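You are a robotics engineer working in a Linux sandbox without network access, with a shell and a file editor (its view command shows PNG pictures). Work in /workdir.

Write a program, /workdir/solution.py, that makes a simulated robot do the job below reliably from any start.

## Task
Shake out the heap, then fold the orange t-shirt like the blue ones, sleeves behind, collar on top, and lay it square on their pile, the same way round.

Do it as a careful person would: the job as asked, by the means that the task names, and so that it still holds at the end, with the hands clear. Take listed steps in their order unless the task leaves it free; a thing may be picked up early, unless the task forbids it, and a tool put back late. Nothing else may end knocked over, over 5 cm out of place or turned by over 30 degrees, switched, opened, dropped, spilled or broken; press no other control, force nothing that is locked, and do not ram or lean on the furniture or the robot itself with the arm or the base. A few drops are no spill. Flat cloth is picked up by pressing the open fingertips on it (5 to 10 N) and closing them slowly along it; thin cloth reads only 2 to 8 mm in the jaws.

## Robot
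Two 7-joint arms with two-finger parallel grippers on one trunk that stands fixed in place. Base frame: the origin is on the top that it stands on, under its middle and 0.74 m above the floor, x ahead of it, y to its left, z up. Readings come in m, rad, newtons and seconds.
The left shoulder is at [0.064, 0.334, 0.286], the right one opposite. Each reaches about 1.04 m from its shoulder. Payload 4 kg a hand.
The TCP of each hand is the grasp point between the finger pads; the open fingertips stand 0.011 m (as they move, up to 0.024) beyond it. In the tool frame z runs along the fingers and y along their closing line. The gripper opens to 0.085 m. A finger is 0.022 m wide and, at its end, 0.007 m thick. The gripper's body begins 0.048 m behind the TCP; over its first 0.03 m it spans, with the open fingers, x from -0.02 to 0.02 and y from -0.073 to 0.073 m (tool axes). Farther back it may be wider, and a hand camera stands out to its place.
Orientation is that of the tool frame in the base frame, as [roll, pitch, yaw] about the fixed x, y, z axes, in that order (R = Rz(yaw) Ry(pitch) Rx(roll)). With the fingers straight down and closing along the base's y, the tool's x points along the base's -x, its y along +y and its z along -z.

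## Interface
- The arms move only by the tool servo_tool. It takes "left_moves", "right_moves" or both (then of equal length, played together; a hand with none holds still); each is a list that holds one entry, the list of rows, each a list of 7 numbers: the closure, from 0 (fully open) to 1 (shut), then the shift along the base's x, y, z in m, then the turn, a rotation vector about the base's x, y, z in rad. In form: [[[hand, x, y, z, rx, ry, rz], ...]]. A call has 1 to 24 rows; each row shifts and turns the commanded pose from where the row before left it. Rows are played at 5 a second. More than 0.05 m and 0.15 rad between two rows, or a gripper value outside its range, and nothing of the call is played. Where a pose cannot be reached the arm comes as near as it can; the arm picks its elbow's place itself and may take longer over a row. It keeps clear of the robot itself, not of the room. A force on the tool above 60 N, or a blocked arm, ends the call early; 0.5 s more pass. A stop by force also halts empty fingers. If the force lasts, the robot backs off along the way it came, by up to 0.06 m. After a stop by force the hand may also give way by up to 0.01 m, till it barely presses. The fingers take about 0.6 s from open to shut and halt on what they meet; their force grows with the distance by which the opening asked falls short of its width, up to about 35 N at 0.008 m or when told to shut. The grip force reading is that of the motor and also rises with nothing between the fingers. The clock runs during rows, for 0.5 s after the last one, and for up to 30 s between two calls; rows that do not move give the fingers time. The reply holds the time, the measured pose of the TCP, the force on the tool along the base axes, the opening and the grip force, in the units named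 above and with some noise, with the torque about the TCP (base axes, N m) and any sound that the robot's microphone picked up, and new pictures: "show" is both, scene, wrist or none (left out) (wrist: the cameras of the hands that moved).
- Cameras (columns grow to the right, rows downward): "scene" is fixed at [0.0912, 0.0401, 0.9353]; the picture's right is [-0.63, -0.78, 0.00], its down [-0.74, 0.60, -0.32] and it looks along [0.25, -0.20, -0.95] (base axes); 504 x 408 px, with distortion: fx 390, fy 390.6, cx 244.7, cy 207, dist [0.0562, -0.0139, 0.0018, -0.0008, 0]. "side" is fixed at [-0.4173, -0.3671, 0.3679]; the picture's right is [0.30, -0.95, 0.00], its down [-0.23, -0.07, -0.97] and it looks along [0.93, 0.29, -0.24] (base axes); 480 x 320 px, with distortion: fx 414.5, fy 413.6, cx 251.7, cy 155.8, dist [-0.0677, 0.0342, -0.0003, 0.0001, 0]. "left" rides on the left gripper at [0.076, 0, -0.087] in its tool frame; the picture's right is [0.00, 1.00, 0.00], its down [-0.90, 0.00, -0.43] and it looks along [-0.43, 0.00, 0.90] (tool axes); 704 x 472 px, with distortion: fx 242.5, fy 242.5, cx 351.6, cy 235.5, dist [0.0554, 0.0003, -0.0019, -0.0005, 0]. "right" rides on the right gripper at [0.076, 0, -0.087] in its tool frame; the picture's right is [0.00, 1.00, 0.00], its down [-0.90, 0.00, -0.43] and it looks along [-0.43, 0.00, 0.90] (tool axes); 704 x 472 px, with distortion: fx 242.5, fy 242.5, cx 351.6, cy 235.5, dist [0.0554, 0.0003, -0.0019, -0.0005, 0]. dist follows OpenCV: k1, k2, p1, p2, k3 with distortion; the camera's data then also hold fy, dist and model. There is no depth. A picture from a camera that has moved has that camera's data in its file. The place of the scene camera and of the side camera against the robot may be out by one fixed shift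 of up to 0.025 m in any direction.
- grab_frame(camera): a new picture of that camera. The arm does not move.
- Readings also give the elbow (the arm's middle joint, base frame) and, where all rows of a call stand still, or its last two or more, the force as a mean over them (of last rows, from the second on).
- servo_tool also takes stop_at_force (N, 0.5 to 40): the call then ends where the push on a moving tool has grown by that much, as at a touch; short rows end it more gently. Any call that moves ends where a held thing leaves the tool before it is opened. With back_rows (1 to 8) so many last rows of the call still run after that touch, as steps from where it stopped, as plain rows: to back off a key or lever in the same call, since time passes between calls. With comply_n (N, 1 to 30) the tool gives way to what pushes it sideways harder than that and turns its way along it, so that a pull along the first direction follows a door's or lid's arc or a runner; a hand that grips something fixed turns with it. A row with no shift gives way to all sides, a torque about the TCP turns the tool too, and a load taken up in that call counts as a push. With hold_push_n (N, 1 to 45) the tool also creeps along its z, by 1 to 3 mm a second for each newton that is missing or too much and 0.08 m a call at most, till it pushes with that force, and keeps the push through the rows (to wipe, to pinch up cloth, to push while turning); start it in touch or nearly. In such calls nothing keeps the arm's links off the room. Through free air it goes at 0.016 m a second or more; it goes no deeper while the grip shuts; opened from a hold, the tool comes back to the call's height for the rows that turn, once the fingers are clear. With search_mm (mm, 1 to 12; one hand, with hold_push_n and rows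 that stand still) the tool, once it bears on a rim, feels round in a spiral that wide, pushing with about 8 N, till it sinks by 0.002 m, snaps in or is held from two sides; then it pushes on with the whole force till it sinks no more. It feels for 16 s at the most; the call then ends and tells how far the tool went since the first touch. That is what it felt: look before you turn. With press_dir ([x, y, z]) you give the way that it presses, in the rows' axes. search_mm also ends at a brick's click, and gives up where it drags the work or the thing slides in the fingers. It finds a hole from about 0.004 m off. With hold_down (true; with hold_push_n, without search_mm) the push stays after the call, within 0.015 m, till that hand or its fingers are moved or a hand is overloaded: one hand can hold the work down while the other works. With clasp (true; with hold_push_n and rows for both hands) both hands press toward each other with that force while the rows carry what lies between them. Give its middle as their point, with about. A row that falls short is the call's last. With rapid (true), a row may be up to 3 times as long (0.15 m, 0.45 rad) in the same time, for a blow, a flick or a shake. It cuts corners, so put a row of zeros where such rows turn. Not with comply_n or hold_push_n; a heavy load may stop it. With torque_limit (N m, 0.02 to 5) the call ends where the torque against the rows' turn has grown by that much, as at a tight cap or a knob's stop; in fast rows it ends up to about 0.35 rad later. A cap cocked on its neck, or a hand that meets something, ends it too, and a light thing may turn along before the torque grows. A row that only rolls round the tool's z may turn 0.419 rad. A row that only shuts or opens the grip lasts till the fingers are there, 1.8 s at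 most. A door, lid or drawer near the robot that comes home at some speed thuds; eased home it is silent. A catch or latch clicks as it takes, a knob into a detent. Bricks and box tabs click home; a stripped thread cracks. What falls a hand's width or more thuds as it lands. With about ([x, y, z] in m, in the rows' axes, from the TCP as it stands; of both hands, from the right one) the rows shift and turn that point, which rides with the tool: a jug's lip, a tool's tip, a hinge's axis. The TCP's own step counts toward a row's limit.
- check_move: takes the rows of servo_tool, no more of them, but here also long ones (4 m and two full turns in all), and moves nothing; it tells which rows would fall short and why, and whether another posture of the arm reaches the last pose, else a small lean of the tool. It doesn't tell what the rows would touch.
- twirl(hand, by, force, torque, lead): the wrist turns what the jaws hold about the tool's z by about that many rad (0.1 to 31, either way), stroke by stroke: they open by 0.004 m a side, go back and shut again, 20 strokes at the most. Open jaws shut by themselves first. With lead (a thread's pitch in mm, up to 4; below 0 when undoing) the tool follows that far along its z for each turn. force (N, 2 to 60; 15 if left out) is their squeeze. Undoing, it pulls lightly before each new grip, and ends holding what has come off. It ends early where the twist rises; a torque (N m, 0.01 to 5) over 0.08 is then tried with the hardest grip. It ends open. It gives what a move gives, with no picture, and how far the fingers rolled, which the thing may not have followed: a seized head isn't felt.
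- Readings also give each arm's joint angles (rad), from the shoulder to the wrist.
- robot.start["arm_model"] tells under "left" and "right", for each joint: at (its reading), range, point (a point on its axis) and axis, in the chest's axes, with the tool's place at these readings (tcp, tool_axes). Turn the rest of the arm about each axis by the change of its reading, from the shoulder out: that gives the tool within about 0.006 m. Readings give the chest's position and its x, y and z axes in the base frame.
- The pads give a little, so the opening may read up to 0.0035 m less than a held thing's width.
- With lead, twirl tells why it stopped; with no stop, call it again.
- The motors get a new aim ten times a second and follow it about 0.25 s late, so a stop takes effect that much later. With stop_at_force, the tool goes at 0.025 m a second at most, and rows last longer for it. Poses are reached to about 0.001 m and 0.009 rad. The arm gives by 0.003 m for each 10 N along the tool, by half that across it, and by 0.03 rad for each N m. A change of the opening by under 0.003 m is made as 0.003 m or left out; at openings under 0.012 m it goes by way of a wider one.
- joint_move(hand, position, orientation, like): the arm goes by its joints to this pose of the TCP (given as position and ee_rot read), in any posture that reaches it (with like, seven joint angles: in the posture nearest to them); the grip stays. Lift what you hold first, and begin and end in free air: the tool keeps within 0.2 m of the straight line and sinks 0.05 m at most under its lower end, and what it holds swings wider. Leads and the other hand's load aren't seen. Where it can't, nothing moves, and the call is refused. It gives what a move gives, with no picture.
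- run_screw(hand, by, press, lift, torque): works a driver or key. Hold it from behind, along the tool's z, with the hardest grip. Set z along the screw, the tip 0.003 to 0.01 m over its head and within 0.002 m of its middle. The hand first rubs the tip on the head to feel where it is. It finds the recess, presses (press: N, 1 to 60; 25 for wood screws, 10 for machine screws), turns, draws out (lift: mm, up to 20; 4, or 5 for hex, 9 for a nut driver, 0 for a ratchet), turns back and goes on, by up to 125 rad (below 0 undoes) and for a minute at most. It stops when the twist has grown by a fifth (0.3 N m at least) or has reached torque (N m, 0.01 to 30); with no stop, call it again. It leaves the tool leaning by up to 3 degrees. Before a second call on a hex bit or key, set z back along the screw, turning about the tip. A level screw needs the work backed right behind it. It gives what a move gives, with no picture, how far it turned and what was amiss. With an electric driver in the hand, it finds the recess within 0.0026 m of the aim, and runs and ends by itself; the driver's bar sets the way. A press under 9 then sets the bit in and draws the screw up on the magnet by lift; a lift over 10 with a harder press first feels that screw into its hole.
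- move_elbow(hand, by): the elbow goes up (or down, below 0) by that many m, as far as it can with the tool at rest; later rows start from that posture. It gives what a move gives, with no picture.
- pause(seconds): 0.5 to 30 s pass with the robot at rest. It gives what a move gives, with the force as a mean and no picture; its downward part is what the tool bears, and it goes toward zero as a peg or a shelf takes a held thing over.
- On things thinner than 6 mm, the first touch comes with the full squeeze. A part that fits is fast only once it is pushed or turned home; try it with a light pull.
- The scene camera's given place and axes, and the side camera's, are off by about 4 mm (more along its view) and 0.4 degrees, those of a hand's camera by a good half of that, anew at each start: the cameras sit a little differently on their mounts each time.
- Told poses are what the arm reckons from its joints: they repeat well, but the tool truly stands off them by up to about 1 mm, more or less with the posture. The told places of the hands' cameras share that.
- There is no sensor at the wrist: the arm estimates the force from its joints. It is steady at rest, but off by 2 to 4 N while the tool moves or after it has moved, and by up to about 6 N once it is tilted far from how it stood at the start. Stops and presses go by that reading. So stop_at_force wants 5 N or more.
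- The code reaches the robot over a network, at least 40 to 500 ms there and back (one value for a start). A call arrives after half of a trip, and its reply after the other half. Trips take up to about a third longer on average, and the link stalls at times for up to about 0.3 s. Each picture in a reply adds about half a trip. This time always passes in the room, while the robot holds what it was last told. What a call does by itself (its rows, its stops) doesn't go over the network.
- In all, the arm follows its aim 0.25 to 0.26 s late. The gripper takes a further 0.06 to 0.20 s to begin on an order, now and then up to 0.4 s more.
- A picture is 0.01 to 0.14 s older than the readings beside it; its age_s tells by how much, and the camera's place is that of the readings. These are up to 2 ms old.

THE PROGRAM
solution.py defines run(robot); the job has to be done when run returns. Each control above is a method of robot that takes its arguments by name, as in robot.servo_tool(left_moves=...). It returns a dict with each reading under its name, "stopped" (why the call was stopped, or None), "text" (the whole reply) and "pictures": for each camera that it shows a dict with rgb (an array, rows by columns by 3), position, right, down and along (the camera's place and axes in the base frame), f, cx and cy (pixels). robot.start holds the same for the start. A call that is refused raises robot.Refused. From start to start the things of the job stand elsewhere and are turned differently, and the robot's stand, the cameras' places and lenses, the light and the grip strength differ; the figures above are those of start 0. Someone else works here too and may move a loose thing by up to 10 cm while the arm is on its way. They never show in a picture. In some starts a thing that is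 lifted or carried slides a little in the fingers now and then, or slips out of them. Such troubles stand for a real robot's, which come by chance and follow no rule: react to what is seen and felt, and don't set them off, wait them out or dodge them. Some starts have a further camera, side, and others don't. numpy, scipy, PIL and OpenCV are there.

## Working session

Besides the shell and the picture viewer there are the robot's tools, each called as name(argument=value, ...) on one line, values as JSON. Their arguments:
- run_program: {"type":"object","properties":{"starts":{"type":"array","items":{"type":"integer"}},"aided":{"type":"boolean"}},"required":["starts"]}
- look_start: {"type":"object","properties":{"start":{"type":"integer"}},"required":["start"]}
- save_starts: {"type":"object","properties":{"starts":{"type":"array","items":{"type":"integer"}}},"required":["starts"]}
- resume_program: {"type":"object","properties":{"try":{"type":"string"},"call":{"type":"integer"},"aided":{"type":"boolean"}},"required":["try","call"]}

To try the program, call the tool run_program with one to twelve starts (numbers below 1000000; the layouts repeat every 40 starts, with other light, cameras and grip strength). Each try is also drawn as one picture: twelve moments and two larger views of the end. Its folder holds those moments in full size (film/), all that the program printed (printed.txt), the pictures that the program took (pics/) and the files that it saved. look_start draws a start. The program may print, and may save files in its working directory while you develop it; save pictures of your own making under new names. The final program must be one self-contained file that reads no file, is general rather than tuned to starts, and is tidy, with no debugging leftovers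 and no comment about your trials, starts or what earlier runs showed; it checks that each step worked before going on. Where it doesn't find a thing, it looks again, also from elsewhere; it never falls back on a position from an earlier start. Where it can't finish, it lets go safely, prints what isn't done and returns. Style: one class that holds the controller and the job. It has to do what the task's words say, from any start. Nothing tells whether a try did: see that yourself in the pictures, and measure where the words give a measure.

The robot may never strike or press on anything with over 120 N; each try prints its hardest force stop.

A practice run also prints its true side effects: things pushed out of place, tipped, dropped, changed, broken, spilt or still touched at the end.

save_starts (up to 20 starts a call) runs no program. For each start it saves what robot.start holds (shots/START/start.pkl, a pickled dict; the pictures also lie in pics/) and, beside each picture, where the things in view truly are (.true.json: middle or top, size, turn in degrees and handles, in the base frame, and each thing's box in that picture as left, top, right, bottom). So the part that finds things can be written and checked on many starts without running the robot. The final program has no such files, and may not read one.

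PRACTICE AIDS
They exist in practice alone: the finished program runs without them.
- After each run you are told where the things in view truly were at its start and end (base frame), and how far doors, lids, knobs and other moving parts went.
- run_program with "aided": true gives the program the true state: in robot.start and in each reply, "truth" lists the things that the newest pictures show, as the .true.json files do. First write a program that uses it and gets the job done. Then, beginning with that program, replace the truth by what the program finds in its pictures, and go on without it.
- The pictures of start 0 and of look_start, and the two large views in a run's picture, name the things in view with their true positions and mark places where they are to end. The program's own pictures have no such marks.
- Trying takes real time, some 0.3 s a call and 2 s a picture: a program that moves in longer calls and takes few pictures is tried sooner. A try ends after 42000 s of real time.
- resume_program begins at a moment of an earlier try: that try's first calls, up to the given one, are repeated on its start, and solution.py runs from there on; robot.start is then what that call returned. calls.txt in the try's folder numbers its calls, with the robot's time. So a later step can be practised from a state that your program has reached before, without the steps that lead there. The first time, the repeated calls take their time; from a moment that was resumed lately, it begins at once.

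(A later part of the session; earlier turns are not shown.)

```bash
cd /workdir; cat dev/p/4_plan.py; cat dev/dbg.py; sed -n 95,104p dev/p/6_job.py
```

```text
    # Planning

    def footing(self, points):
        """A penalty for fingertips at the table's edge, at the pile's edge or by the stand."""
        from_pile = self.pile_distance(points)
        return (excess(0.008 - lookup(self.edge_distance, points), 0.005)
                + excess(np.minimum(0.02 - from_pile, from_pile + 0.018), 0.002)
                + excess(0.07 - lookup(UPRIGHT_DISTANCE, points), 0.005))

    def clutter(self, points):
        """A penalty for cloth that would not lie on free table, a slight one if only just."""
        gaps = np.array([lookup(self.edge_distance, points), points[..., 0] + 0.04,
                         np.maximum(self.pile_distance(points), -0.05),
                         1.5 * (lookup(UPRIGHT_DISTANCE, points) - 0.058)])
        return (excess(0.018 - gaps, 0.012) + excess(0.11 - gaps, 0.09)).sum(0)

    @staticmethod
    def sweep(spot, grasps):
        """From the point of a pinch to the middle of the open jaws."""
        across = left_of(towards(grasps[..., YAW]))
        outward = np.sign(across @ towards(spot.out))[..., None] * across
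        return outward * spot.at_edge * spot.gap / 2

    def grasps(self, hand, spot):
        """Poses in which a hand can end a pinch, the best few either way round, and costs."""
        turn, tilt, shift, flip = np.array(list(itertools.product(
            np.linspace(-1, 1, 7) * (0.39 if spot.at_edge else 0.9), np.linspace(-0.48, 0.48, 9),
            np.arange(0, spot.leeway + 0.001, 0.013), (0, np.pi)))).T
        arm = heading(spot.point - SHOULDER[hand][XY])
        yaw = arm + wrap(spot.out + spot.at_edge * np.pi / 2 + turn + flip - arm)
        points = spot.point - shift[:, None] * towards(spot.out)
        lean = towards(yaw) * tilt[:, None]
        z = self.ground(points) + 0.0255 * np.cos(tilt) + 0.008 * abs(tilt) - 0.0012 * spot.at_edge
        poses = moved(np.zeros((len(yaw), 7)), points + 0.022 * lean, z, yaw, lean)
        middle, jaw = points + self.sweep(spot, poses), left_of(towards(yaw)) * spot.gap / 2
        costs = (self.strain(hand, poses) + 12 * tilt ** 2 + (shift / 0.012) ** 2
                 + (15 if spot.at_edge else 3) * turn ** 2
                 + self.footing(middle + jaw) + self.footing(middle - jaw)
                 + 200 * (self.ground(middle + jaw) != self.ground(middle - jaw)))
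        best = [np.argsort(np.where(flip == way, costs, np.inf))[:16] for way in (0, np.pi)]
        return [(poses[chosen], costs[chosen]) for chosen in best]

    def grasp_choices(self, spots):
        """The best grasps of the hands on their spots, for each way round of the hands."""
        options = [self.grasps(hand, spots[hand]) if hand in spots
                   else [(self.parked(hand)[None], np.zeros(1))] for hand in HANDS]
        for (left, left_costs), (right, right_costs) in itertools.product(*options):
            costs = left_costs[:, None] + right_costs + self.crowding(left, right)
            first, second = np.unravel_index(costs.argmin(), costs.shape)
            yield costs.min(), {"left": left[first], "right": right[second]}

    def plan(self, spots, choices, ways):
        """Choose hands and grasps for spots, and the best of some choices of what follows.

        `choices(hands)` lists costs and choices; `ways(spots, grasps, choice)` gives the
        hands' ways for one of them.
        """
        options = []
        for hands in itertools.permutations(HANDS, len(spots)):
            taken = dict(zip(hands, spots))
            options += [(cost + extra, taken, grasps, choice)
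                        for cost, grasps in self.grasp_choices(taken)
                        for extra, choice in choices(hands)]
        best = Plan(IMPOSSIBLE, None, None, None)
        for cost, taken, grasps, choice in sorted(options, key=lambda option: option[0])[:40]:
            if cost < best.cost - 0.5:
                cost += self.route(ways(taken, grasps, choice), grasps)[0]
                if cost < best.cost:
                    best = Plan(cost, taken, grasps, choice)
        return best

    def rate_lays(self, hold, hands):
        """Lays all over the table with rough costs: of the room, of later pinches, of the lay."""
        ends = GRID[::8, ::8][(self.edge_distance[::8, ::8] > 0.02) & (GRID[::8, ::8, 0] > 0.04)]
        index, angle, sides = (part.ravel() for part in np.meshgrid(
            np.arange(len(ends)), np.radians(np.arange(0, 360, 7.5)), np.arange(len(hold.sides))))
        side, room = np.array(hold.sides, float)[sides].T
        end, drag = ends[index], towards(angle)

        def at(x, y):
            return place(end, drag, np.c_[x * side, np.full(len(side), y)])

        def reach(level, places):
            cost = sum(lookup(self.ease[hand][level], places[hand]) for hand in places)
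            if level == 0:
                cost += sum(np.minimum(self.footing(point), 30) for point in places.values())
            return cost + (tangle(places["left"], places["right"]) if len(places) == 2 else 0)

        clutter = self.clutter(GRID)
        for half, front, rear, weight in hold.boxes:
            for x, y in itertools.product(np.linspace(-half, half, int(half / 0.025) + 2),
                                          np.linspace(front, rear, int((front - rear) / 0.05) + 2)):
                room += weight * lookup(clutter, at(x, y))
            keep = room < room.min() + 60
            end, drag, side, room = end[keep], drag[keep], side[keep], room[keep]
        for upright in UPRIGHTS:
            x, y = local(end, drag, upright).T
            room += excess(-np.max([abs(x) - hold.span / 2 - 0.01, y - 0.065, -y - hold.drop], 0), 0.006)
        later = sum(np.min([reach(0, dict(zip(order, (at(*pair.first), at(*pair.second)))))
                            for order in ORDERS[:2 - pair.handed]], 0) for pair in hold.pairs)
        effort = sum(reach(level, {hand: at(x * hold.span, -back)
                                   for hand, x in zip(hands, (-0.5, 0.5))}) / 2
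                     for level, back in ((2, hold.drop + 0.02), (1, hold.drop / 2), (0, 0)))
        return Lay(end, drag, side), room, later, effort

    def later_cost(self, hold, lay):
        """The cost of the pinches that follow a lay, if the shirt lands a little askew."""
        total = 0
        for drag in towards(heading(lay.drag) + np.array([-0.06, 0.06])):
            if hold == BY_THE_HEM:
                flat = Flat(lay.end + 0.02 * drag, -drag, 1)
                total += sum(min(50, cost) for cost in self.fold_costs(place(*flat[:2], RIM), flat))
                continue
            for pair in hold.pairs:
                points = np.array(pair[:2])
                outs = [pair.out] * 2 if pair.out else points - points.mean(0)
                points, outs = (place(0, drag, np.multiply(part, (lay.side, 1)))
                                for part in (points, outs))
                spots = [Spot(lay.end + point, heading(out), bool(pair.out), 0.045)
                         for point, out in zip(points, outs)]
                total += min(50, *(cost for order in ORDERS[:2 - pair.handed]
                                   for cost, _ in self.grasp_choices(dict(zip(order, spots)))))
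        return total / 2

    def lay_places(self, hold, hands):
        """The best few lays with their costs, the first hand holding the first point."""
        if (hold, hands) not in self.places:
            lays, room, later, effort = self.rate_lays(hold, hands)

            def unlike(index):
                return (norm(lays.end - lays.end[index], axis=1) + abs(lays.side - lays.side[index])
                        + 0.2 * norm(lays.drag - lays.drag[index], axis=1))

            rough, exact = room + later + effort, np.full(len(room), np.inf)
            for count in range(30):
                best = rough.argmin()
                if rough[best] > exact.min() + 12 - count:
                    break
                exact[best] = room[best] + effort[best] + self.later_cost(
                    hold, Lay(*(part[best] for part in lays)))
                rough[unlike(best) < 0.025 + 0.03 * (exact[best] < rough[best] + 6)] = np.inf
            self.places[hold, hands] = [
                (exact[index] - effort[index], Lay(*(part[index] for part in lays)))
                for index in np.argsort(exact)[:7] if np.isfinite(exact[index])]
        return self.places[hold, hands]

    @staticmethod
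    def hang_poses(spots, grasps, lay, span, splay, path):
        """Poses along a lay, whose path lists the distance back, the height and the pitch.

        The hands turn so that what they hold points outward, and ahead by `splay`; without
        it they turn with the line between them. A wrist near its stop gives up some of that.
        """
        back, z, pitch = np.array(path).T
        give = np.inf if len(spots) == 1 else 0.15 if splay is None else 0.8
        ways = {}
        for hand, x in zip(spots, (-lay.side, lay.side)):
            grasp = grasps[hand]
            points = place(lay.end, lay.drag, np.c_[np.full(len(back), x * span / 2), -back])
            if len(spots) == 2:
                line = SIDE[hand] * (grasp[XY] - grasps[OTHER[hand]][XY])
                turn = bearing(-x * SIDE[hand] * left_of(lay.drag)) - bearing(line)
            else:
                turn = np.diff(heading(np.array([grasp[XY], lay.end]) - SHOULDER[hand][XY]))[0]
            if splay is not None:
                out = heading(lay.drag) - x * (np.pi / 2 - splay)
                turn += np.clip(wrap(out - spots[hand].out - turn), -1.2, 1.2)
            arm = heading(points - SHOULDER[hand][XY])
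            yaw = grasp[YAW] + turn
            yaw += np.clip(np.clip(yaw - arm, 0.35 - YAW_RANGE, YAW_RANGE - 0.35) + arm - yaw,
                           -give, give)
            ways[hand] = moved(np.zeros((len(back), 7)), points, z, yaw, pitch[:, None] * lay.drag)
        return ways

    @staticmethod
    def carry(starts, goals):
        """Ways that lift what the hands hold and turn it about its middle to new poses."""
        shares, rises = np.array([(0, 0.12), (0.1, 0.5), (0.3, 0.85), (0.55, 1), (0.8, 1), (1, 1)]).T
        middles = np.array([np.mean([poses[hand][XY] for hand in goals], 0)
                            for poses in (starts, goals)])
        ways = {}
        for hand, goal in goals.items():
            start = starts[hand]
            arms = SIDE[hand] * (np.array([start[XY], goal[XY]]) - middles)
            arms = (np.interp(shares, (0, 1), norm(arms, axis=1))[:, None]
                    * towards(np.interp(shares, (0, 1), bearing(arms))))
            ways[hand] = moved(start + shares[:, None] * (goal - start),
                               middles[0] + shares[:, None] * (middles[1] - middles[0])
                               + SIDE[hand] * arms, start[Z] + rises * (goal[Z] - start[Z]))
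        return ways



import time, pickle, traceback
CAP = 10000
MOCK = False
class Stop(Exception): pass
class Spy:
    def __init__(s, robot, owner): s.robot, s.owner, s.start, s.Refused, s.n = robot, owner, robot.start, robot.Refused, 0
    def __getattr__(s, k):
        def call(**kw):
            s.n += 1
            o = s.owner
            try: r = getattr(s.robot, k)(**kw)
            except s.Refused as e: o.log("    REFUSED", k, str(e)[:200]); o.hist.append((k, kw, {})); raise
            o.hist.append((k, kw, {a: b for a, b in r.items() if a != "pictures"}))
            for t in r.get("truth") or []:
                if "orange" in t["name"]: o.truth = t
            if r.get("stopped"): o.log("    stopped:", r["stopped"][:90], [r[h + "_force"] for h in HANDS])
            try:
                m = re.search(r"(left|right) hand out of reach(.*)", r.get("text", ""))
                if m and k == "servo_tool": o.log("    short row:", m[1], m[2][40:190], r[m[1] + "_joint angles"])
                if k in ("move_elbow", "joint_move"): h = kw["hand"]; o.log("   ", k, h, np.round(o.reading[h + "_joint angles"], 1), "->", np.round(r[h + "_joint angles"], 1), round(r["t"] - o.reading["t"], 1))
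            except Exception: o.log("logger", traceback.format_exc())
            if k == "grab_frame": o.pic = r["pictures"][kw["camera"]]["rgb"]; o.cam = {a: b for a, b in r["pictures"][kw["camera"]].items() if a != "rgb"}
            return r
        return call
def px(p): i = (np.asarray(p) - GRID[0, 0]) / CELL; return (int(699 - i[1]), int(499 - i[0]))
class Dbg(ShirtFolder):
    def __init__(s, robot):
        s.f = open("log.txt", "w"); s.t0 = time.time(); s.hist = []; s.n = 0; s.truth = None; s.tag = "heap"; s.im = None; s.raw = robot; s.stacks = 0; s.quiet = False
        super().__init__(Spy(robot, s))
    def log(s, *a): print(*a, file=s.f, flush=True)
    def say(s, tag):
        L = s.reading
        s.log(f"[{L['t']:.0f}s {time.time()-s.t0:.0f} #{s.robot.n}] {tag}", *[f"{h[0]} {np.round(L[h+'_position'],3).tolist()} F{L[h+'_force']} w{L[h+'_grip_width']}" for h in HANDS])
    def save(s, bgr, tag):
        s.n += 1; s.file = f"m{s.n:02d}_{tag}.png"; cv2.imwrite(s.file, bgr)
    def snap(s, tag):
        if MOCK: s.raw.shot(tag); s.save(s.raw.film[-1], "s" + tag); return
        cam = "side" if "side" in s.robot.start["pictures"] else "scene"
        s.save(s.robot.grab_frame(camera=cam)["pictures"][cam]["rgb"][..., ::-1], "s" + tag)
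    def play(s, ways, **kw):
        goal = {h: np.array(w[-1]) for h, w in ways.items()}
        r = super().play(ways, **kw)
        for h in goal:
            m = s.measured(h); e = norm(m[XYZ] - goal[h][XYZ]); a = (rotation(m) * rotation(goal[h]).inv()).magnitude()
            if not r and (e > .007 or a > .08): s.log("    SHORT", h, round(e, 3), round(a, 2), goal[h].round(2), s.reading[h + "_joint angles"])
        return r
    def route(s, ways, start=None, fixed_end=False):
        r = super().route(ways, start, fixed_end)
        if start is None and not fixed_end and r[0] > 12: s.log("    route cost", round(r[0], 1))
        return r
    def look(s, expected=None, height=None):
        c = super().look(expected, height); s.say("looked " + s.tag)
        s.im = c.view.rgb[::-1, ::-1, ::-1].copy(); s.save(s.im, s.tag); s.top = s.file
        t = s.truth
        if t: s.log("   truth", {k: np.round(t[k], 3).tolist() for k in ("own_corners", "neck", "lies_open", "top_z") if k in t}, "area", round(area(c.mask), 3), "star", round(area(c.star), 4))
        pickle.dump(s.hist, open("hist.pkl", "wb"))
        if time.time() - s.t0 > CAP + {"side": 600, "end": 1500}.get(s.tag, 0): raise Stop
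        return c
    def survey(s):
        super().survey(); s.say("surveyed"); s.log("   table", round(area(s.edge_distance > 0), 3))
        np.save("edge.npy", s.edge_distance.astype("f2"))
    def find_pile(s, near):
        r = super().find_pile(near)
        if s.pile: s.log("   pile", s.pile.centre.round(3), np.degrees(heading(s.pile.collar)).round(1), s.pile.size.round(3), r)
        return r
    def plan(s, spots, choices, ways):
        t = time.time(); p = super().plan(spots, choices, ways)
        if s.quiet: return p
        s.log(f"   plan {p.cost:.1f} ({time.time()-t:.1f}s)", [q.point.round(3).tolist() for q in spots], p.spots and {h[0]: p.grasps[h][:6].round(2).tolist() for h in p.spots}, (p.choice.end.round(2).tolist(), int(np.degrees(heading(p.choice.drag))), int(p.choice.side)) if isinstance(p.choice, Lay) else "")
        return p
    def pinch(s, cloth, plan):
        if plan.spots and s.im is not None:
            for h, q in plan.spots.items():
                g = plan.grasps[h]; m = g[XY] + s.sweep(q, g); j = left_of(towards(g[YAW])) * q.gap / 2
                cv2.line(s.im, px(m - j), px(m + j), (0, 0, 255) if h == "left" else (255, 0, 0), 1)
            cv2.imwrite(s.top, s.im)
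        super().pinch(cloth, plan); s.say("pinched")
    def still_there(s, cloth, hand, point):
        r = super().still_there(cloth, hand, point)
        if not r: s.log("    ALARM"); s.save(s.view(hand).rgb[::-1, ::-1, ::-1], "moved")
        return r
    def stretch(s, limit):
        a = norm(s.at["left"][XY] - s.at["right"][XY]); r = super().stretch(limit); s.say(f"stretched {a:.3f} -> {r:.3f}"); return r
    def offers(s, cloth):
        o = list(super().offers(cloth)); s.log("   offers", [(NAME[h], round(c)) for c, h, _ in o], "diameter", round(cdist(cloth.outline, cloth.outline).max(), 3)); return o
    def lay(s, cloth, hold, plan):
        s.tag = NAME[hold]; s.log("  LAY", s.tag, round(plan.cost, 1), (plan.choice.end.round(2).tolist(), int(np.degrees(heading(plan.choice.drag))), int(plan.choice.side)))
        return super().lay(cloth, hold, plan)
    def recognise(s, cloth, drag):
        r = super().recognise(cloth, drag); s.log("   shape", round(float(r.match), 2), r.face_up, "corners", r.corners is not None, "cuffs", r.cuffs is not None); return r
    def fit_flat(s, cloth, collar):
        r = super().fit_flat(cloth, collar); x = local(r.hem, r.ahead, cloth.points)[:, 0]
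        s.log("   flat", r.hem.round(3), np.degrees(heading(r.ahead)).round(1), round(r.share, 2), round(x.min(), 3), round(x.max(), 3)); return r
    def fit_strip(s, cloth, flat):
        r = super().fit_strip(cloth, flat); q = local(r.hem, r.ahead, cloth.points)
        s.log("   strip", r.hem.round(3), np.degrees(heading(r.ahead)).round(1), round(r.share, 2), q.min(0).round(3), q.max(0).round(3), [round(np.ptp(q[abs(q[:, 1] - y) < .004, 0]), 3) for y in (.03, .12, .21, .3, .35) if y < q[:, 1].max()]); return r
    def later_cost(s, *a):
        s.quiet = True; r = super().later_cost(*a); s.quiet = False; return r
    def plan_slide(s, *a):
        s.quiet = True; r = super().plan_slide(*a); s.quiet = False
        s.log("  SLIDE", round(r.cost, 1), r.spots and (local(a[1].hem, a[1].ahead, place(r.choice[1].hem, r.choice[1].ahead, [(0, 0), (0, LENGTH)])).round(3).tolist(), list(r.spots))); return r
    def fit_fold(s, cloth, flat, side):
        s.log("   fold edge", side, s.side_edge(cloth, flat, side, np.linspace(.05, .33, 8)).round(3), "other", s.side_edge(cloth, flat, -side, np.linspace(.05, .33, 8)).round(3), "pile", s.pile_distance(cloth.outline).min().round(3))
        s.hist.append(("fit_fold", dict(flat=tuple(flat), side=side, file=s.file), {}))
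        return super().fit_fold(cloth, flat, side)
    def view(s, camera, height=None):
        s.lastview = super().view(camera, height); return s.lastview
    def overhang(s, hand, flat, side):
        r = super().overhang(hand, flat, side); im = s.lastview.rgb[::-1, ::-1, ::-1].copy()
        cv2.line(im, *[px(place(flat.hem, flat.ahead, (side * FOLD_LINE, y))) for y in (0, .4)], (255, 0, 0), 1)
        c = np.clip(px(s.at[hand][XY]), 100, (600, 400)); s.save(im[c[1] - 100:c[1] + 100, c[0] - 100:c[0] + 100], "over" + hand[0]); s.save(s.pic[..., ::-1], "overraw" + hand[0])
        s.hist.append(("overhang", dict(hand=hand, flat=tuple(flat), side=side, at=s.at[hand].copy(), file=s.file, cam=s.cam), {}))
        s.log("   overhang", hand, None if r is None else round(r, 3), "hand at", local(flat.hem, flat.ahead, s.at[hand][XY]).round(3), s.file); return r
    def is_flat(s, *a): r = super().is_flat(*a); s.log("   is flat", r); return r
    def fold_sides(s, *a): s.tag = "side"; return super().fold_sides(*a)
    def stack(s, *a): s.tag = "end"; s.stacks += 1; return super().stack(*a)
    def wrists(s, tag):
        for h in HANDS: s.save(s.robot.grab_frame(camera=h)["pictures"][h]["rgb"][..., ::-1], "w" + tag + h[0])
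    def follow(s, ways, step=0.047):
        if s.tag != "end" or step != .033: return super().follow(ways, step)
        s.log("   path", {h: local(s.pile.centre, s.pile.collar, w[:, XY]).round(3).tolist() for h, w in ways.items()})
        s.snap("hang"); s.wrists("hang"); s.say("hang"); s.hem()
        super().follow({h: w[:2] for h, w in ways.items()}, step); s.snap("mid"); s.wrists("mid"); s.say("mid"); s.hem()
        super().follow({h: w[2:] for h, w in ways.items()}, step); s.snap("down"); s.say("down"); s.hem()
    def hem(s):
        if s.truth: P = np.array(s.truth["own_corners"] + [s.truth["neck"]]); s.log("   on pile", np.c_[local(s.pile.centre, s.pile.collar, P[:, :2]), P[:, 2]].round(3).tolist(), s.truth["top_z"])
    def is_neat(s, cloth):
        r = super().is_neat(cloth); q = local(s.pile.centre, s.pile.collar, cloth.points); s.hem(); s.snap("end")
        s.log("STACK", "OK" if r else "BAD", np.percentile(q, (0, 1, 99, 100), axis=0).round(3).T.tolist())
        s.tag = "again"
        if not r and time.time() - s.t0 > CAP - 900: raise Stop
        return r
    def do_job(s):
        try: super().do_job()
        except Setback as e: s.say("SETBACK " + str(e)[:80]); s.tag = "again"; raise
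        except Stop: raise
        except Exception: s.log(traceback.format_exc()); s.tag = "again"; raise
NAME = {BY_ONE_TIP: "rope", BY_A_FLAP: "flap", BY_THE_ENDS: "diam", BY_THE_SLEEVES: "sleeves", BY_THE_HEM: "flat", TO_CHANGE_HANDS: "swap"}
def run(robot):
    e = Dbg(robot)
    try: e.work()
    except Stop: pass
    except Exception: e.log(traceback.format_exc()); print("error")
    pickle.dump(e.hist, open("hist.pkl", "wb")); e.say("end")
            cost = (30 if clean else 60) * used.count(BY_THE_HEM) + 70 * (not clean) + doubt
            spots = self.hem_spots(cloth, shape.corners[order])
            yield cost + 30 * face_up, BY_THE_HEM, spots
            yield cost + 35 + 30 * used.count(TO_CHANGE_HANDS), TO_CHANGE_HANDS, spots

    def choose_lay(self, cloth):
        """The cheapest offer and its plan.

        So that setbacks do not recur, they blur the costs and add to those of missed spots.
        """
```

```bash
cd /workdir; for d in runs/014_start*; do echo $d; grep -E "fold edge|strip|path|on pile|STACK|SLIDE" $d/log.txt | cut -c1-260; done
```

```text
runs/014_start4001
   fold edge 1 [0.086 0.095 0.1   0.099 0.1   0.098 0.1   0.101] other [0.159 0.157 0.159 0.155 0.16  0.178 0.186 0.177] pile -0.007
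  SLIDE 10.5 ([[0.05, -0.0], [0.05, 0.42]], ['left', 'right'])
   fold edge 1 [0.074 0.078 0.079 0.08  0.078 0.077 0.076 0.079] other [0.203 0.197 0.194 0.191 0.187 0.214 0.233 0.224] pile 0.011
   strip [0.181 0.153] -72.3 1.0 [-0.098 -0.009] [0.1   0.434] [np.float64(0.19), np.float64(0.192), np.float64(0.192), np.float64(0.185), np.float64(0.179)]
   path {'left': [[0.068, 0.053], [0.068, -0.137], [0.068, -0.07], [0.068, -0.017], [0.068, 0.028], [0.068, 0.058]], 'right': [[-0.068, 0.053], [-0.068, -0.137], [-0.068, -0.07], [-0.068, -0.017], [-0.068, 0.028], [-0.068, 0.058]]}
   on pile [[-0.071, 0.085, 0.069], [0.017, 0.082, 0.091], [0.042, 0.11, 0.379], [-0.035, 0.085, 0.339], [-0.003, 0.019, 0.468]] 0.497
   on pile [[-0.077, 0.075, 0.043], [0.029, 0.064, 0.062], [0.028, -0.082, 0.166], [-0.032, -0.098, 0.134], [-0.001, -0.168, 0.26]] 0.287
   on pile [[-0.079, 0.076, 0.043], [0.027, 0.063, 0.058], [0.082, 0.008, 0.054], [-0.022, -0.024, 0.05], [0.004, 0.059, 0.089]] 0.093
   on pile [[-0.078, 0.094, 0.043], [0.027, 0.068, 0.054], [0.08, 0.007, 0.058], [-0.022, -0.01, 0.051], [0.01, 0.092, 0.054]] 0.091
STACK OK [[-0.117, -0.108, 0.099, 0.105], [-0.117, -0.113, 0.097, 0.107]]
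runs/014_start4002
   fold edge 1 [0.089 0.088 0.089 0.086 0.081 0.074 0.075 0.079] other [0.156 0.155 0.155 0.155 0.155 0.155 0.201 0.2  ] pile 0.212
   strip [ 0.102 -0.03 ] -1.2 1.0 [-0.095 -0.013] [0.097 0.438] [np.float64(0.178), np.float64(0.188), np.float64(0.188), np.float64(0.18), np.float64(0.188)]
   path {'left': [[0.069, 0.055], [0.069, -0.137], [0.069, -0.07], [0.069, -0.02], [0.069, 0.025], [0.069, 0.055]], 'right': [[-0.069, 0.055], [-0.069, -0.137], [-0.069, -0.07], [-0.069, -0.02], [-0.069, 0.025], [-0.069, 0.055]]}
   on pile [[-0.007, 0.054, 0.063], [0.042, 0.069, 0.101], [0.049, 0.096, 0.417], [-0.091, 0.035, 0.345], [-0.004, 0.014, 0.453]] 0.487
   on pile [[-0.009, 0.052, 0.054], [0.068, 0.059, 0.053], [0.049, -0.097, 0.207], [-0.091, -0.155, 0.132], [-0.002, -0.18, 0.243]] 0.278
   on pile [[-0.009, 0.055, 0.043], [0.073, 0.062, 0.048], [0.021, 0.038, 0.047], [-0.089, -0.023, 0.042], [0.001, 0.04, 0.098]] 0.099
   on pile [[-0.009, 0.055, 0.043], [0.073, 0.062, 0.046], [0.021, 0.038, 0.048], [-0.089, -0.024, 0.042], [-0.011, 0.083, 0.08]] 0.088
STACK OK [[-0.096, -0.092, 0.112, 0.122], [-0.121, -0.117, 0.095, 0.107]]
runs/014_start4006
   fold edge -1 [0.091 0.093 0.095 0.093 0.09  0.086 0.084 0.084] other [0.16  0.155 0.147 0.136 0.123 0.126 0.136 0.144] pile -0.012
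  SLIDE 29.7 ([[-0.038, -0.025], [-0.105, 0.389]], ['right', 'left'])
   fold edge -1 [0.07  0.072 0.078 0.081 0.08  0.079 0.078 0.08 ] other [0.182 0.18  0.177 0.173 0.165 0.151 0.152 0.152] pile 0.011
   strip [ 0.165 -0.219] 85.5 1.0 [-0.098 -0.009] [0.099 0.431] [np.float64(0.177), np.float64(0.189), np.float64(0.191), np.float64(0.183), np.float64(0.189)]
   path {'left': [[0.073, 0.046], [0.073, -0.138], [0.073, -0.071], [0.073, -0.01], [0.073, 0.035], [0.073, 0.065]], 'right': [[-0.073, 0.046], [-0.073, -0.138], [-0.073, -0.071], [-0.073, -0.01], [-0.073, 0.035], [-0.073, 0.065]]}
   on pile [[-0.001, 0.106, 0.089], [0.031, 0.107, 0.093], [-0.004, 0.098, 0.411], [-0.005, 0.085, 0.391], [0.037, 0.037, 0.461]] 0.484
   on pile [[-0.006, 0.088, 0.05], [0.057, 0.088, 0.065], [-0.02, -0.098, 0.212], [-0.011, -0.094, 0.182], [0.034, -0.146, 0.253]] 0.277
   on pile [[-0.003, 0.088, 0.048], [0.051, 0.083, 0.061], [-0.018, 0.044, 0.052], [-0.033, 0.026, 0.05], [0.036, 0.054, 0.064]] 0.088
   on pile [[-0.003, 0.086, 0.047], [0.048, 0.084, 0.05], [-0.019, 0.044, 0.054], [-0.033, 0.025, 0.05], [0.031, 0.077, 0.074]] 0.088
STACK BAD [[-0.106, -0.101, 0.097, 0.108], [-0.113, -0.107, 0.096, 0.104]]
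   fold edge -1 [0.091 0.095 0.097 0.097 0.094 0.092 0.092 0.092] other [0.144 0.139 0.126 0.117 0.114 0.115 0.118 0.126] pile -0.009
  SLIDE 29.6 ([[-0.022, -0.022], [-0.122, 0.386]], ['right', 'left'])
   fold edge -1 [0.073 0.073 0.074 0.074 0.073 0.069 0.067 0.065] other [0.164 0.162 0.152 0.142 0.143 0.141 0.151 0.158] pile 0.036
runs/014_start4008
   fold edge 1 [0.091 0.095 0.095 0.095 0.093 0.091 0.09  0.093] other [0.16  0.158 0.158 0.156 0.153 0.148 0.16  0.156] pile -0.01
  SLIDE 10.8 ([[0.074, 0.001], [0.108, 0.419]], ['left', 'right'])
   fold edge 1 [0.076 0.069 0.076 0.077 0.077 0.076 0.073 0.075] other [0.185 0.186 0.187 0.187 0.187 0.232 0.248 0.257] pile -0.006
   strip [ 0.049 -0.049] -39.4 1.0 [-0.096 -0.008] [0.097 0.436] [np.float64(0.188), np.float64(0.188), np.float64(0.189), np.float64(0.186), np.float64(0.187)]
   path {'left': [[0.072, 0.059], [0.072, -0.135], [0.072, -0.068], [0.072, -0.016], [0.072, 0.029], [0.072, 0.059]], 'right': [[-0.072, 0.059], [-0.072, -0.135], [-0.072, -0.068], [-0.072, -0.016], [-0.072, 0.029], [-0.072, 0.059]]}
   on pile [[-0.11, 0.06, 0.065], [0.035, 0.074, 0.085], [0.018, 0.109, 0.366], [-0.12, 0.104, 0.331], [0.019, 0.05, 0.467]] 0.487
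   on pile [[-0.099, 0.063, 0.024], [0.034, 0.077, 0.057], [0.009, -0.084, 0.162], [-0.111, -0.083, 0.124], [0.014, -0.151, 0.256]] 0.277
   on pile [[-0.097, 0.062, 0.025], [0.038, 0.079, 0.059], [0.016, 0.036, 0.05], [-0.133, -0.002, 0.007], [0.018, 0.043, 0.069]] 0.081
   on pile [[-0.096, 0.081, 0.02], [0.043, 0.145, 0.006], [0.005, 0.09, 0.046], [-0.137, 0.006, 0.009], [0.002, 0.144, 0.03]] 0.077
STACK BAD [[-0.143, -0.128, 0.116, 0.13], [-0.102, -0.087, 0.16, 0.175]]
runs/014_start4009
   fold edge 1 [0.082 0.085 0.085 0.086 0.086 0.089 0.091 0.098] other [0.158 0.153 0.142 0.147 0.156 0.167 0.186 0.2  ] pile -0.024
  SLIDE 13.7 ([[0.086, 0.001], [0.052, 0.419]], ['left', 'right'])
   fold edge 1 [0.09  0.083 0.078 0.078 0.075 0.072 0.067 0.068] other [0.168 0.171 0.175 0.177 0.178 0.203 0.232 0.235] pile 0.006
   strip [0.144 0.177] -66.7 1.0 [-0.099 -0.013] [0.109 0.429] [np.float64(0.19), np.float64(0.192), np.float64(0.195), np.float64(0.192), np.float64(0.199)]
   path {'left': [[0.077, 0.045], [0.077, -0.137], [0.077, -0.07], [0.077, -0.017], [0.077, 0.028], [0.077, 0.058]], 'right': [[-0.077, 0.045], [-0.077, -0.137], [-0.077, -0.07], [-0.077, -0.017], [-0.077, 0.028], [-0.077, 0.058]]}
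   on pile [[-0.004, 0.065, 0.083], [0.014, 0.072, 0.082], [0.09, 0.075, 0.379], [-0.105, 0.069, 0.4], [-0.017, 0.035, 0.46]] 0.481
   on pile [[-0.009, 0.063, 0.057], [0.018, 0.066, 0.054], [0.088, -0.101, 0.161], [-0.094, -0.11, 0.189], [-0.012, -0.149, 0.252]] 0.269
   on pile [[-0.008, 0.074, 0.054], [0.017, 0.069, 0.043], [0.055, 0.026, 0.052], [-0.067, 0.019, 0.045], [-0.015, 0.044, 0.07]] 0.084
   on pile [[-0.009, 0.072, 0.049], [0.016, 0.07, 0.043], [0.055, 0.024, 0.06], [-0.067, 0.02, 0.047], [-0.014, 0.098, 0.045]] 0.079
STACK OK [[-0.103, -0.095, 0.093, 0.097], [-0.111, -0.108, 0.102, 0.114]]
runs/014_start4012
   fold edge 1 [0.103 0.104 0.103 0.103 0.101 0.101 0.105 0.108] other [0.145 0.147 0.15  0.148 0.141 0.144 0.147 0.151] pile -0.006
  SLIDE 19.2 ([[0.054, 0.029], [0.088, 0.447]], ['left', 'right'])
   fold edge 1 [0.075 0.067 0.077 0.079 0.08  0.078 0.076 0.077] other [0.197 0.196 0.194 0.192 0.19  0.205 0.247 0.228] pile -0.006
   strip [ 0.055 -0.031] -50.0 1.0 [-0.096 -0.009] [0.103 0.438] [np.float64(0.189), np.float64(0.185), np.float64(0.189), np.float64(0.185), np.float64(0.183)]
   path {'left': [[0.068, 0.054], [0.068, -0.137], [0.068, -0.07], [0.068, -0.01], [0.068, 0.035], [0.068, 0.065]], 'right': [[-0.068, 0.054], [-0.068, -0.137], [-0.068, -0.07], [-0.068, -0.01], [-0.068, 0.035], [-0.068, 0.065]]}
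   on pile [[-0.033, 0.093, 0.094], [0.025, 0.102, 0.096], [0.072, 0.086, 0.369], [-0.015, 0.11, 0.4], [0.013, 0.035, 0.482]] 0.498
   on pile [[-0.038, 0.083, 0.062], [0.059, 0.081, 0.061], [0.072, -0.1, 0.155], [-0.029, -0.086, 0.175], [0.017, -0.152, 0.269]] 0.284
   on pile [[-0.041, 0.085, 0.055], [0.068, 0.073, 0.051], [0.065, 0.017, 0.052], [-0.034, 0.005, 0.047], [0.018, 0.055, 0.079]] 0.085
   on pile [[-0.04, 0.087, 0.051], [0.068, 0.075, 0.046], [0.064, 0.017, 0.053], [-0.034, 0.005, 0.047], [0.023, 0.102, 0.047]] 0.08
STACK BAD [[-0.088, -0.081, 0.109, 0.114], [-0.11, -0.106, 0.107, 0.12]]
runs/014_start4014
   fold edge 1 [0.095 0.096 0.097 0.099 0.097 0.096 0.094 0.103] other [0.157 0.151 0.14  0.134 0.14  0.161 0.18  0.189] pile -0.021
  SLIDE 13.1 ([[0.07, -0.0], [0.07, 0.42]], ['left', 'right'])
   fold edge 1 [0.086 0.083 0.084 0.083 0.082 0.076 0.073 0.078] other [0.169 0.172 0.174 0.174 0.178 0.224 0.24  0.229] pile 0.01
   strip [0.158 0.167] -71.9 1.0 [-0.095 -0.008] [0.099 0.434] [np.float64(0.182), np.float64(0.185), np.float64(0.188), np.float64(0.178), np.float64(0.188)]
   path {'left': [[0.072, 0.055], [0.072, -0.136], [0.072, -0.069], [0.072, -0.012], [0.072, 0.033], [0.072, 0.063]], 'right': [[-0.072, 0.055], [-0.072, -0.136], [-0.072, -0.069], [-0.072, -0.012], [-0.072, 0.033], [-0.072, 0.063]]}
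   on pile [[-0.067, 0.084, 0.074], [0.032, 0.066, 0.088], [0.054, 0.083, 0.356], [-0.083, 0.022, 0.302], [-0.007, 0.047, 0.471]] 0.494
   on pile [[-0.062, 0.081, 0.043], [0.037, 0.063, 0.06], [0.049, -0.098, 0.148], [-0.083, -0.164, 0.092], [-0.007, -0.143, 0.262]] 0.284
   on pile [[-0.062, 0.081, 0.043], [0.034, 0.062, 0.046], [0.042, -0.001, 0.056], [-0.083, -0.098, 0.068], [-0.004, 0.054, 0.066]] 0.09
   on pile [[-0.062, 0.081, 0.043], [0.034, 0.062, 0.048], [0.042, -0.001, 0.055], [-0.105, -0.088, 0.061], [0.005, 0.108, 0.044]] 0.091
STACK OK [[-0.117, -0.111, 0.088, 0.093], [-0.114, -0.108, 0.107, 0.117]]
runs/014_start4018
   fold edge 1 [0.093 0.095 0.096 0.094 0.088 0.08  0.072 0.067] other [0.171 0.168 0.167 0.164 0.162 0.157 0.161 0.151] pile -0.008
  SLIDE 29.6 ([[0.022, -0.022], [0.122, 0.386]], ['left', 'right'])
   fold edge 1 [0.061 0.065 0.07  0.074 0.075 0.073 0.07  0.075] other [0.208 0.205 0.203 0.201 0.199 0.196 0.211 0.199] pile 0.027
   strip [ 0.048 -0.054] -46.6 1.0 [-0.099 -0.01 ] [0.103 0.433] [np.float64(0.18), np.float64(0.186), np.float64(0.188), np.float64(0.188), np.float64(0.2)]
   path {'left': [[0.077, 0.051], [0.077, -0.137], [0.077, -0.07], [0.077, -0.009], [0.077, 0.036], [0.077, 0.066]], 'right': [[-0.077, 0.051], [-0.077, -0.137], [-0.077, -0.07], [-0.077, -0.009], [-0.077, 0.036], [-0.077, 0.066]]}
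   on pile [[-0.038, 0.056, 0.085], [0.044, 0.085, 0.084], [-0.006, 0.049, 0.37], [-0.088, 0.091, 0.374], [0.011, 0.025, 0.474]] 0.487
   on pile [[-0.049, 0.057, 0.059], [0.133, 0.057, 0.002], [-0.005, -0.129, 0.155], [-0.088, -0.097, 0.164], [0.013, -0.159, 0.262]] 0.279
   on pile [[-0.046, 0.061, 0.049], [0.135, 0.057, 0.002], [-0.013, -0.005, 0.06], [-0.063, 0.019, 0.05], [0.015, 0.046, 0.076]] 0.08
   on pile [[-0.045, 0.06, 0.052], [0.135, 0.057, 0.002], [-0.013, -0.006, 0.06], [-0.062, 0.018, 0.052], [0.019, 0.094, 0.043]] 0.085
STACK BAD [[-0.095, -0.091, 0.135, 0.145], [-0.119, -0.115, 0.102, 0.115]]
runs/014_start4023
   fold edge 1 [0.074 0.093 0.097 0.097 0.096 0.094 0.092 0.092] other [0.166 0.155 0.139 0.145 0.158 0.164 0.197 0.202] pile -0.012
  SLIDE 15.8 ([[0.066, -0.009], [0.032, 0.409]], ['left', 'right'])
   fold edge 1 [0.072 0.075 0.08  0.081 0.08  0.08  0.073 0.075] other [0.197 0.187 0.184 0.18  0.185 0.184 0.216 0.243] pile -0.002
   strip [0.175 0.204] -84.2 0.86 [-0.105 -0.011] [0.113 0.43 ] [np.float64(0.185), np.float64(0.191), np.float64(0.194), np.float64(0.213), np.float64(0.199)]
   path {'left': [[0.077, 0.049], [0.077, -0.136], [0.077, -0.069], [0.077, -0.015], [0.077, 0.03], [0.077, 0.06]], 'right': [[-0.077, 0.049], [-0.077, -0.136], [-0.077, -0.069], [-0.077, -0.015], [-0.077, 0.03], [-0.077, 0.06]]}
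   on pile [[-0.058, 0.141, 0.088], [0.011, 0.079, 0.09], [-0.027, 0.085, 0.419], [-0.113, 0.028, 0.392], [-0.008, 0.04, 0.455]] 0.477
   on pile [[-0.095, 0.107, 0.029], [0.038, 0.074, 0.055], [-0.027, -0.099, 0.208], [-0.104, -0.149, 0.172], [-0.006, -0.146, 0.245]] 0.268
   on pile [[-0.091, 0.106, 0.027], [0.038, 0.074, 0.049], [-0.031, 0.045, 0.051], [-0.113, 0.007, 0.062], [-0.006, 0.043, 0.06]] 0.082
   on pile [[-0.091, 0.105, 0.026], [0.037, 0.075, 0.048], [-0.032, 0.048, 0.054], [-0.114, 0.007, 0.063], [-0.002, 0.113, 0.043]] 0.08
STACK BAD [[-0.116, -0.105, 0.099, 0.103], [-0.11, -0.105, 0.115, 0.129]]
   fold edge 1 [0.09  0.096 0.096 0.095 0.094 0.094 0.095 0.098] other [0.156 0.157 0.16  0.157 0.152 0.144 0.162 0.18 ] pile -0.01
  SLIDE 15.8 ([[0.018, -0.007], [0.085, 0.407]], ['left', 'right'])
   fold edge 1 [0.089 0.089 0.086 0.084 0.081 0.076 0.069 0.066] other [0.167 0.173 0.176 0.18  0.183 0.225 0.249 0.243] pile 0.0
   strip [0.102 0.191] -66.5 1.0 [-0.095 -0.015] [0.094 0.428] [np.float64(0.179), np.float64(0.186), np.float64(0.188), np.float64(0.183), np.float64(0.183)]
   path {'left': [[0.069, 0.047], [0.069, -0.136], [0.069, -0.069], [0.069, -0.009], [0.069, 0.036], [0.069, 0.066]], 'right': [[-0.069, 0.047], [-0.069, -0.136], [-0.069, -0.069], [-0.069, -0.009], [-0.069, 0.036], [-0.069, 0.066]]}
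   on pile [[0.019, 0.063, 0.079], [0.056, 0.085, 0.074], [0.042, 0.095, 0.342], [-0.08, 0.077, 0.377], [0.018, 0.018, 0.468]] 0.484
   on pile [[0.016, 0.059, 0.063], [0.115, 0.059, 0.031], [0.041, -0.087, 0.133], [-0.084, -0.116, 0.166], [0.018, -0.166, 0.263]] 0.281
   on pile [[0.015, 0.066, 0.052], [0.139, 0.046, 0.021], [0.022, 0.012, 0.051], [-0.056, 0.011, 0.042], [0.011, 0.049, 0.084]] 0.088
   on pile [[0.014, 0.064, 0.051], [0.139, 0.046, 0.021], [0.022, 0.011, 0.052], [-0.056, 0.011, 0.043], [0.009, 0.087, 0.043]] 0.081
STACK BAD [[-0.084, -0.077, 0.12, 0.131], [-0.124, -0.121, 0.086, 0.095]]
runs/014_start4024
   fold edge 1 [0.099 0.098 0.096 0.093 0.087 0.081 0.073 0.068] other [0.155 0.157 0.16  0.16  0.16  0.169 0.187 0.186] pile 0.074
   strip [ 0.111 -0.046] -1.8 1.0 [-0.093 -0.007] [0.095 0.431] [np.float64(0.172), np.float64(0.184), np.float64(0.184), np.float64(0.178), np.float64(0.176)]
   path {'left': [[0.068, 0.047], [0.068, -0.137], [0.068, -0.07], [0.068, -0.013], [0.068, 0.032], [0.068, 0.062]], 'right': [[-0.068, 0.047], [-0.068, -0.137], [-0.068, -0.07], [-0.068, -0.013], [-0.068, 0.032], [-0.068, 0.062]]}
   on pile [[0.018, 0.046, 0.093], [0.041, 0.096, 0.097], [0.058, 0.086, 0.4], [-0.079, 0.061, 0.388], [-0.007, 0.01, 0.466]] 0.484
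   on pile [[0.005, 0.065, 0.054], [0.061, 0.075, 0.06], [0.061, -0.099, 0.191], [-0.081, -0.119, 0.18], [-0.007, -0.175, 0.256]] 0.273
   on pile [[0.008, 0.075, 0.048], [0.056, 0.076, 0.051], [0.039, 0.049, 0.049], [-0.059, 0.022, 0.048], [-0.0, 0.033, 0.089]] 0.092
   on pile [[0.008, 0.075, 0.05], [0.055, 0.075, 0.048], [0.038, 0.048, 0.055], [-0.061, 0.021, 0.052], [0.003, 0.099, 0.071]] 0.088
STACK OK [[-0.084, -0.081, 0.101, 0.106], [-0.111, -0.107, 0.105, 0.114]]
runs/014_start4031
   fold edge 1 [0.098 0.097 0.092 0.086 0.081 0.076 0.069 0.067] other [0.16  0.151 0.136 0.148 0.151 0.164 0.177 0.187] pile -0.011
  SLIDE 10.1 ([[0.07, -0.0], [0.07, 0.42]], ['left', 'right'])
   fold edge 1 [0.076 0.074 0.076 0.078 0.078 0.078 0.075 0.079] other [0.194 0.192 0.191 0.191 0.191 0.196 0.211 0.216] pile 0.005
   strip [0.213 0.229] -82.7 1.0 [-0.096 -0.006] [0.096 0.426] [np.float64(0.188), np.float64(0.19), np.float64(0.19), np.float64(0.178), np.float64(0.167)]
   path {'left': [[0.068, 0.047], [0.068, -0.136], [0.068, -0.069], [0.068, -0.011], [0.068, 0.034], [0.068, 0.064]], 'right': [[-0.068, 0.047], [-0.068, -0.136], [-0.068, -0.069], [-0.068, -0.011], [-0.068, 0.034], [-0.068, 0.064]]}
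   on pile [[0.008, 0.077, 0.085], [0.054, 0.076, 0.075], [0.001, 0.078, 0.358], [-0.007, 0.044, 0.39], [0.019, 0.027, 0.471]] 0.481
   on pile [[-0.004, 0.062, 0.059], [0.16, 0.037, 0.004], [-0.002, -0.11, 0.15], [-0.006, -0.101, 0.176], [0.018, -0.156, 0.266]] 0.279
   on pile [[-0.005, 0.066, 0.055], [0.16, 0.041, 0.003], [0.029, 0.019, 0.047], [-0.035, 0.033, 0.05], [0.018, 0.041, 0.071]] 0.081
   on pile [[-0.003, 0.065, 0.051], [0.16, 0.041, 0.003], [0.029, 0.018, 0.047], [-0.035, 0.032, 0.053], [0.024, 0.092, 0.046]] 0.082
STACK BAD [[-0.08, -0.073, 0.121, 0.126], [-0.123, -0.119, 0.096, 0.112]]
runs/014_start4036
   fold edge 1 [0.085 0.088 0.088 0.087 0.084 0.083 0.085 0.089] other [0.167 0.165 0.161 0.159 0.156 0.152 0.167 0.159] pile -0.014
  SLIDE 27.3 ([[0.002, -0.004], [0.102, 0.404]], ['left', 'right'])
   fold edge 1 [0.083 0.076 0.08  0.08  0.08  0.078 0.075 0.077] other [0.18  0.18  0.181 0.182 0.182 0.223 0.239 0.248] pile -0.016
   fold edge 1 [0.085 0.094 0.094 0.095 0.093 0.094 0.096 0.097] other [0.175 0.169 0.165 0.16  0.161 0.16  0.162 0.162] pile -0.018
  SLIDE 24.5 ([[0.018, 0.013], [0.085, 0.427]], ['left', 'right'])
   fold edge 1 [0.097 0.082 0.084 0.083 0.081 0.077 0.076 0.074] other [0.193 0.192 0.193 0.193 0.192 0.229 0.241 0.262] pile -0.018
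```

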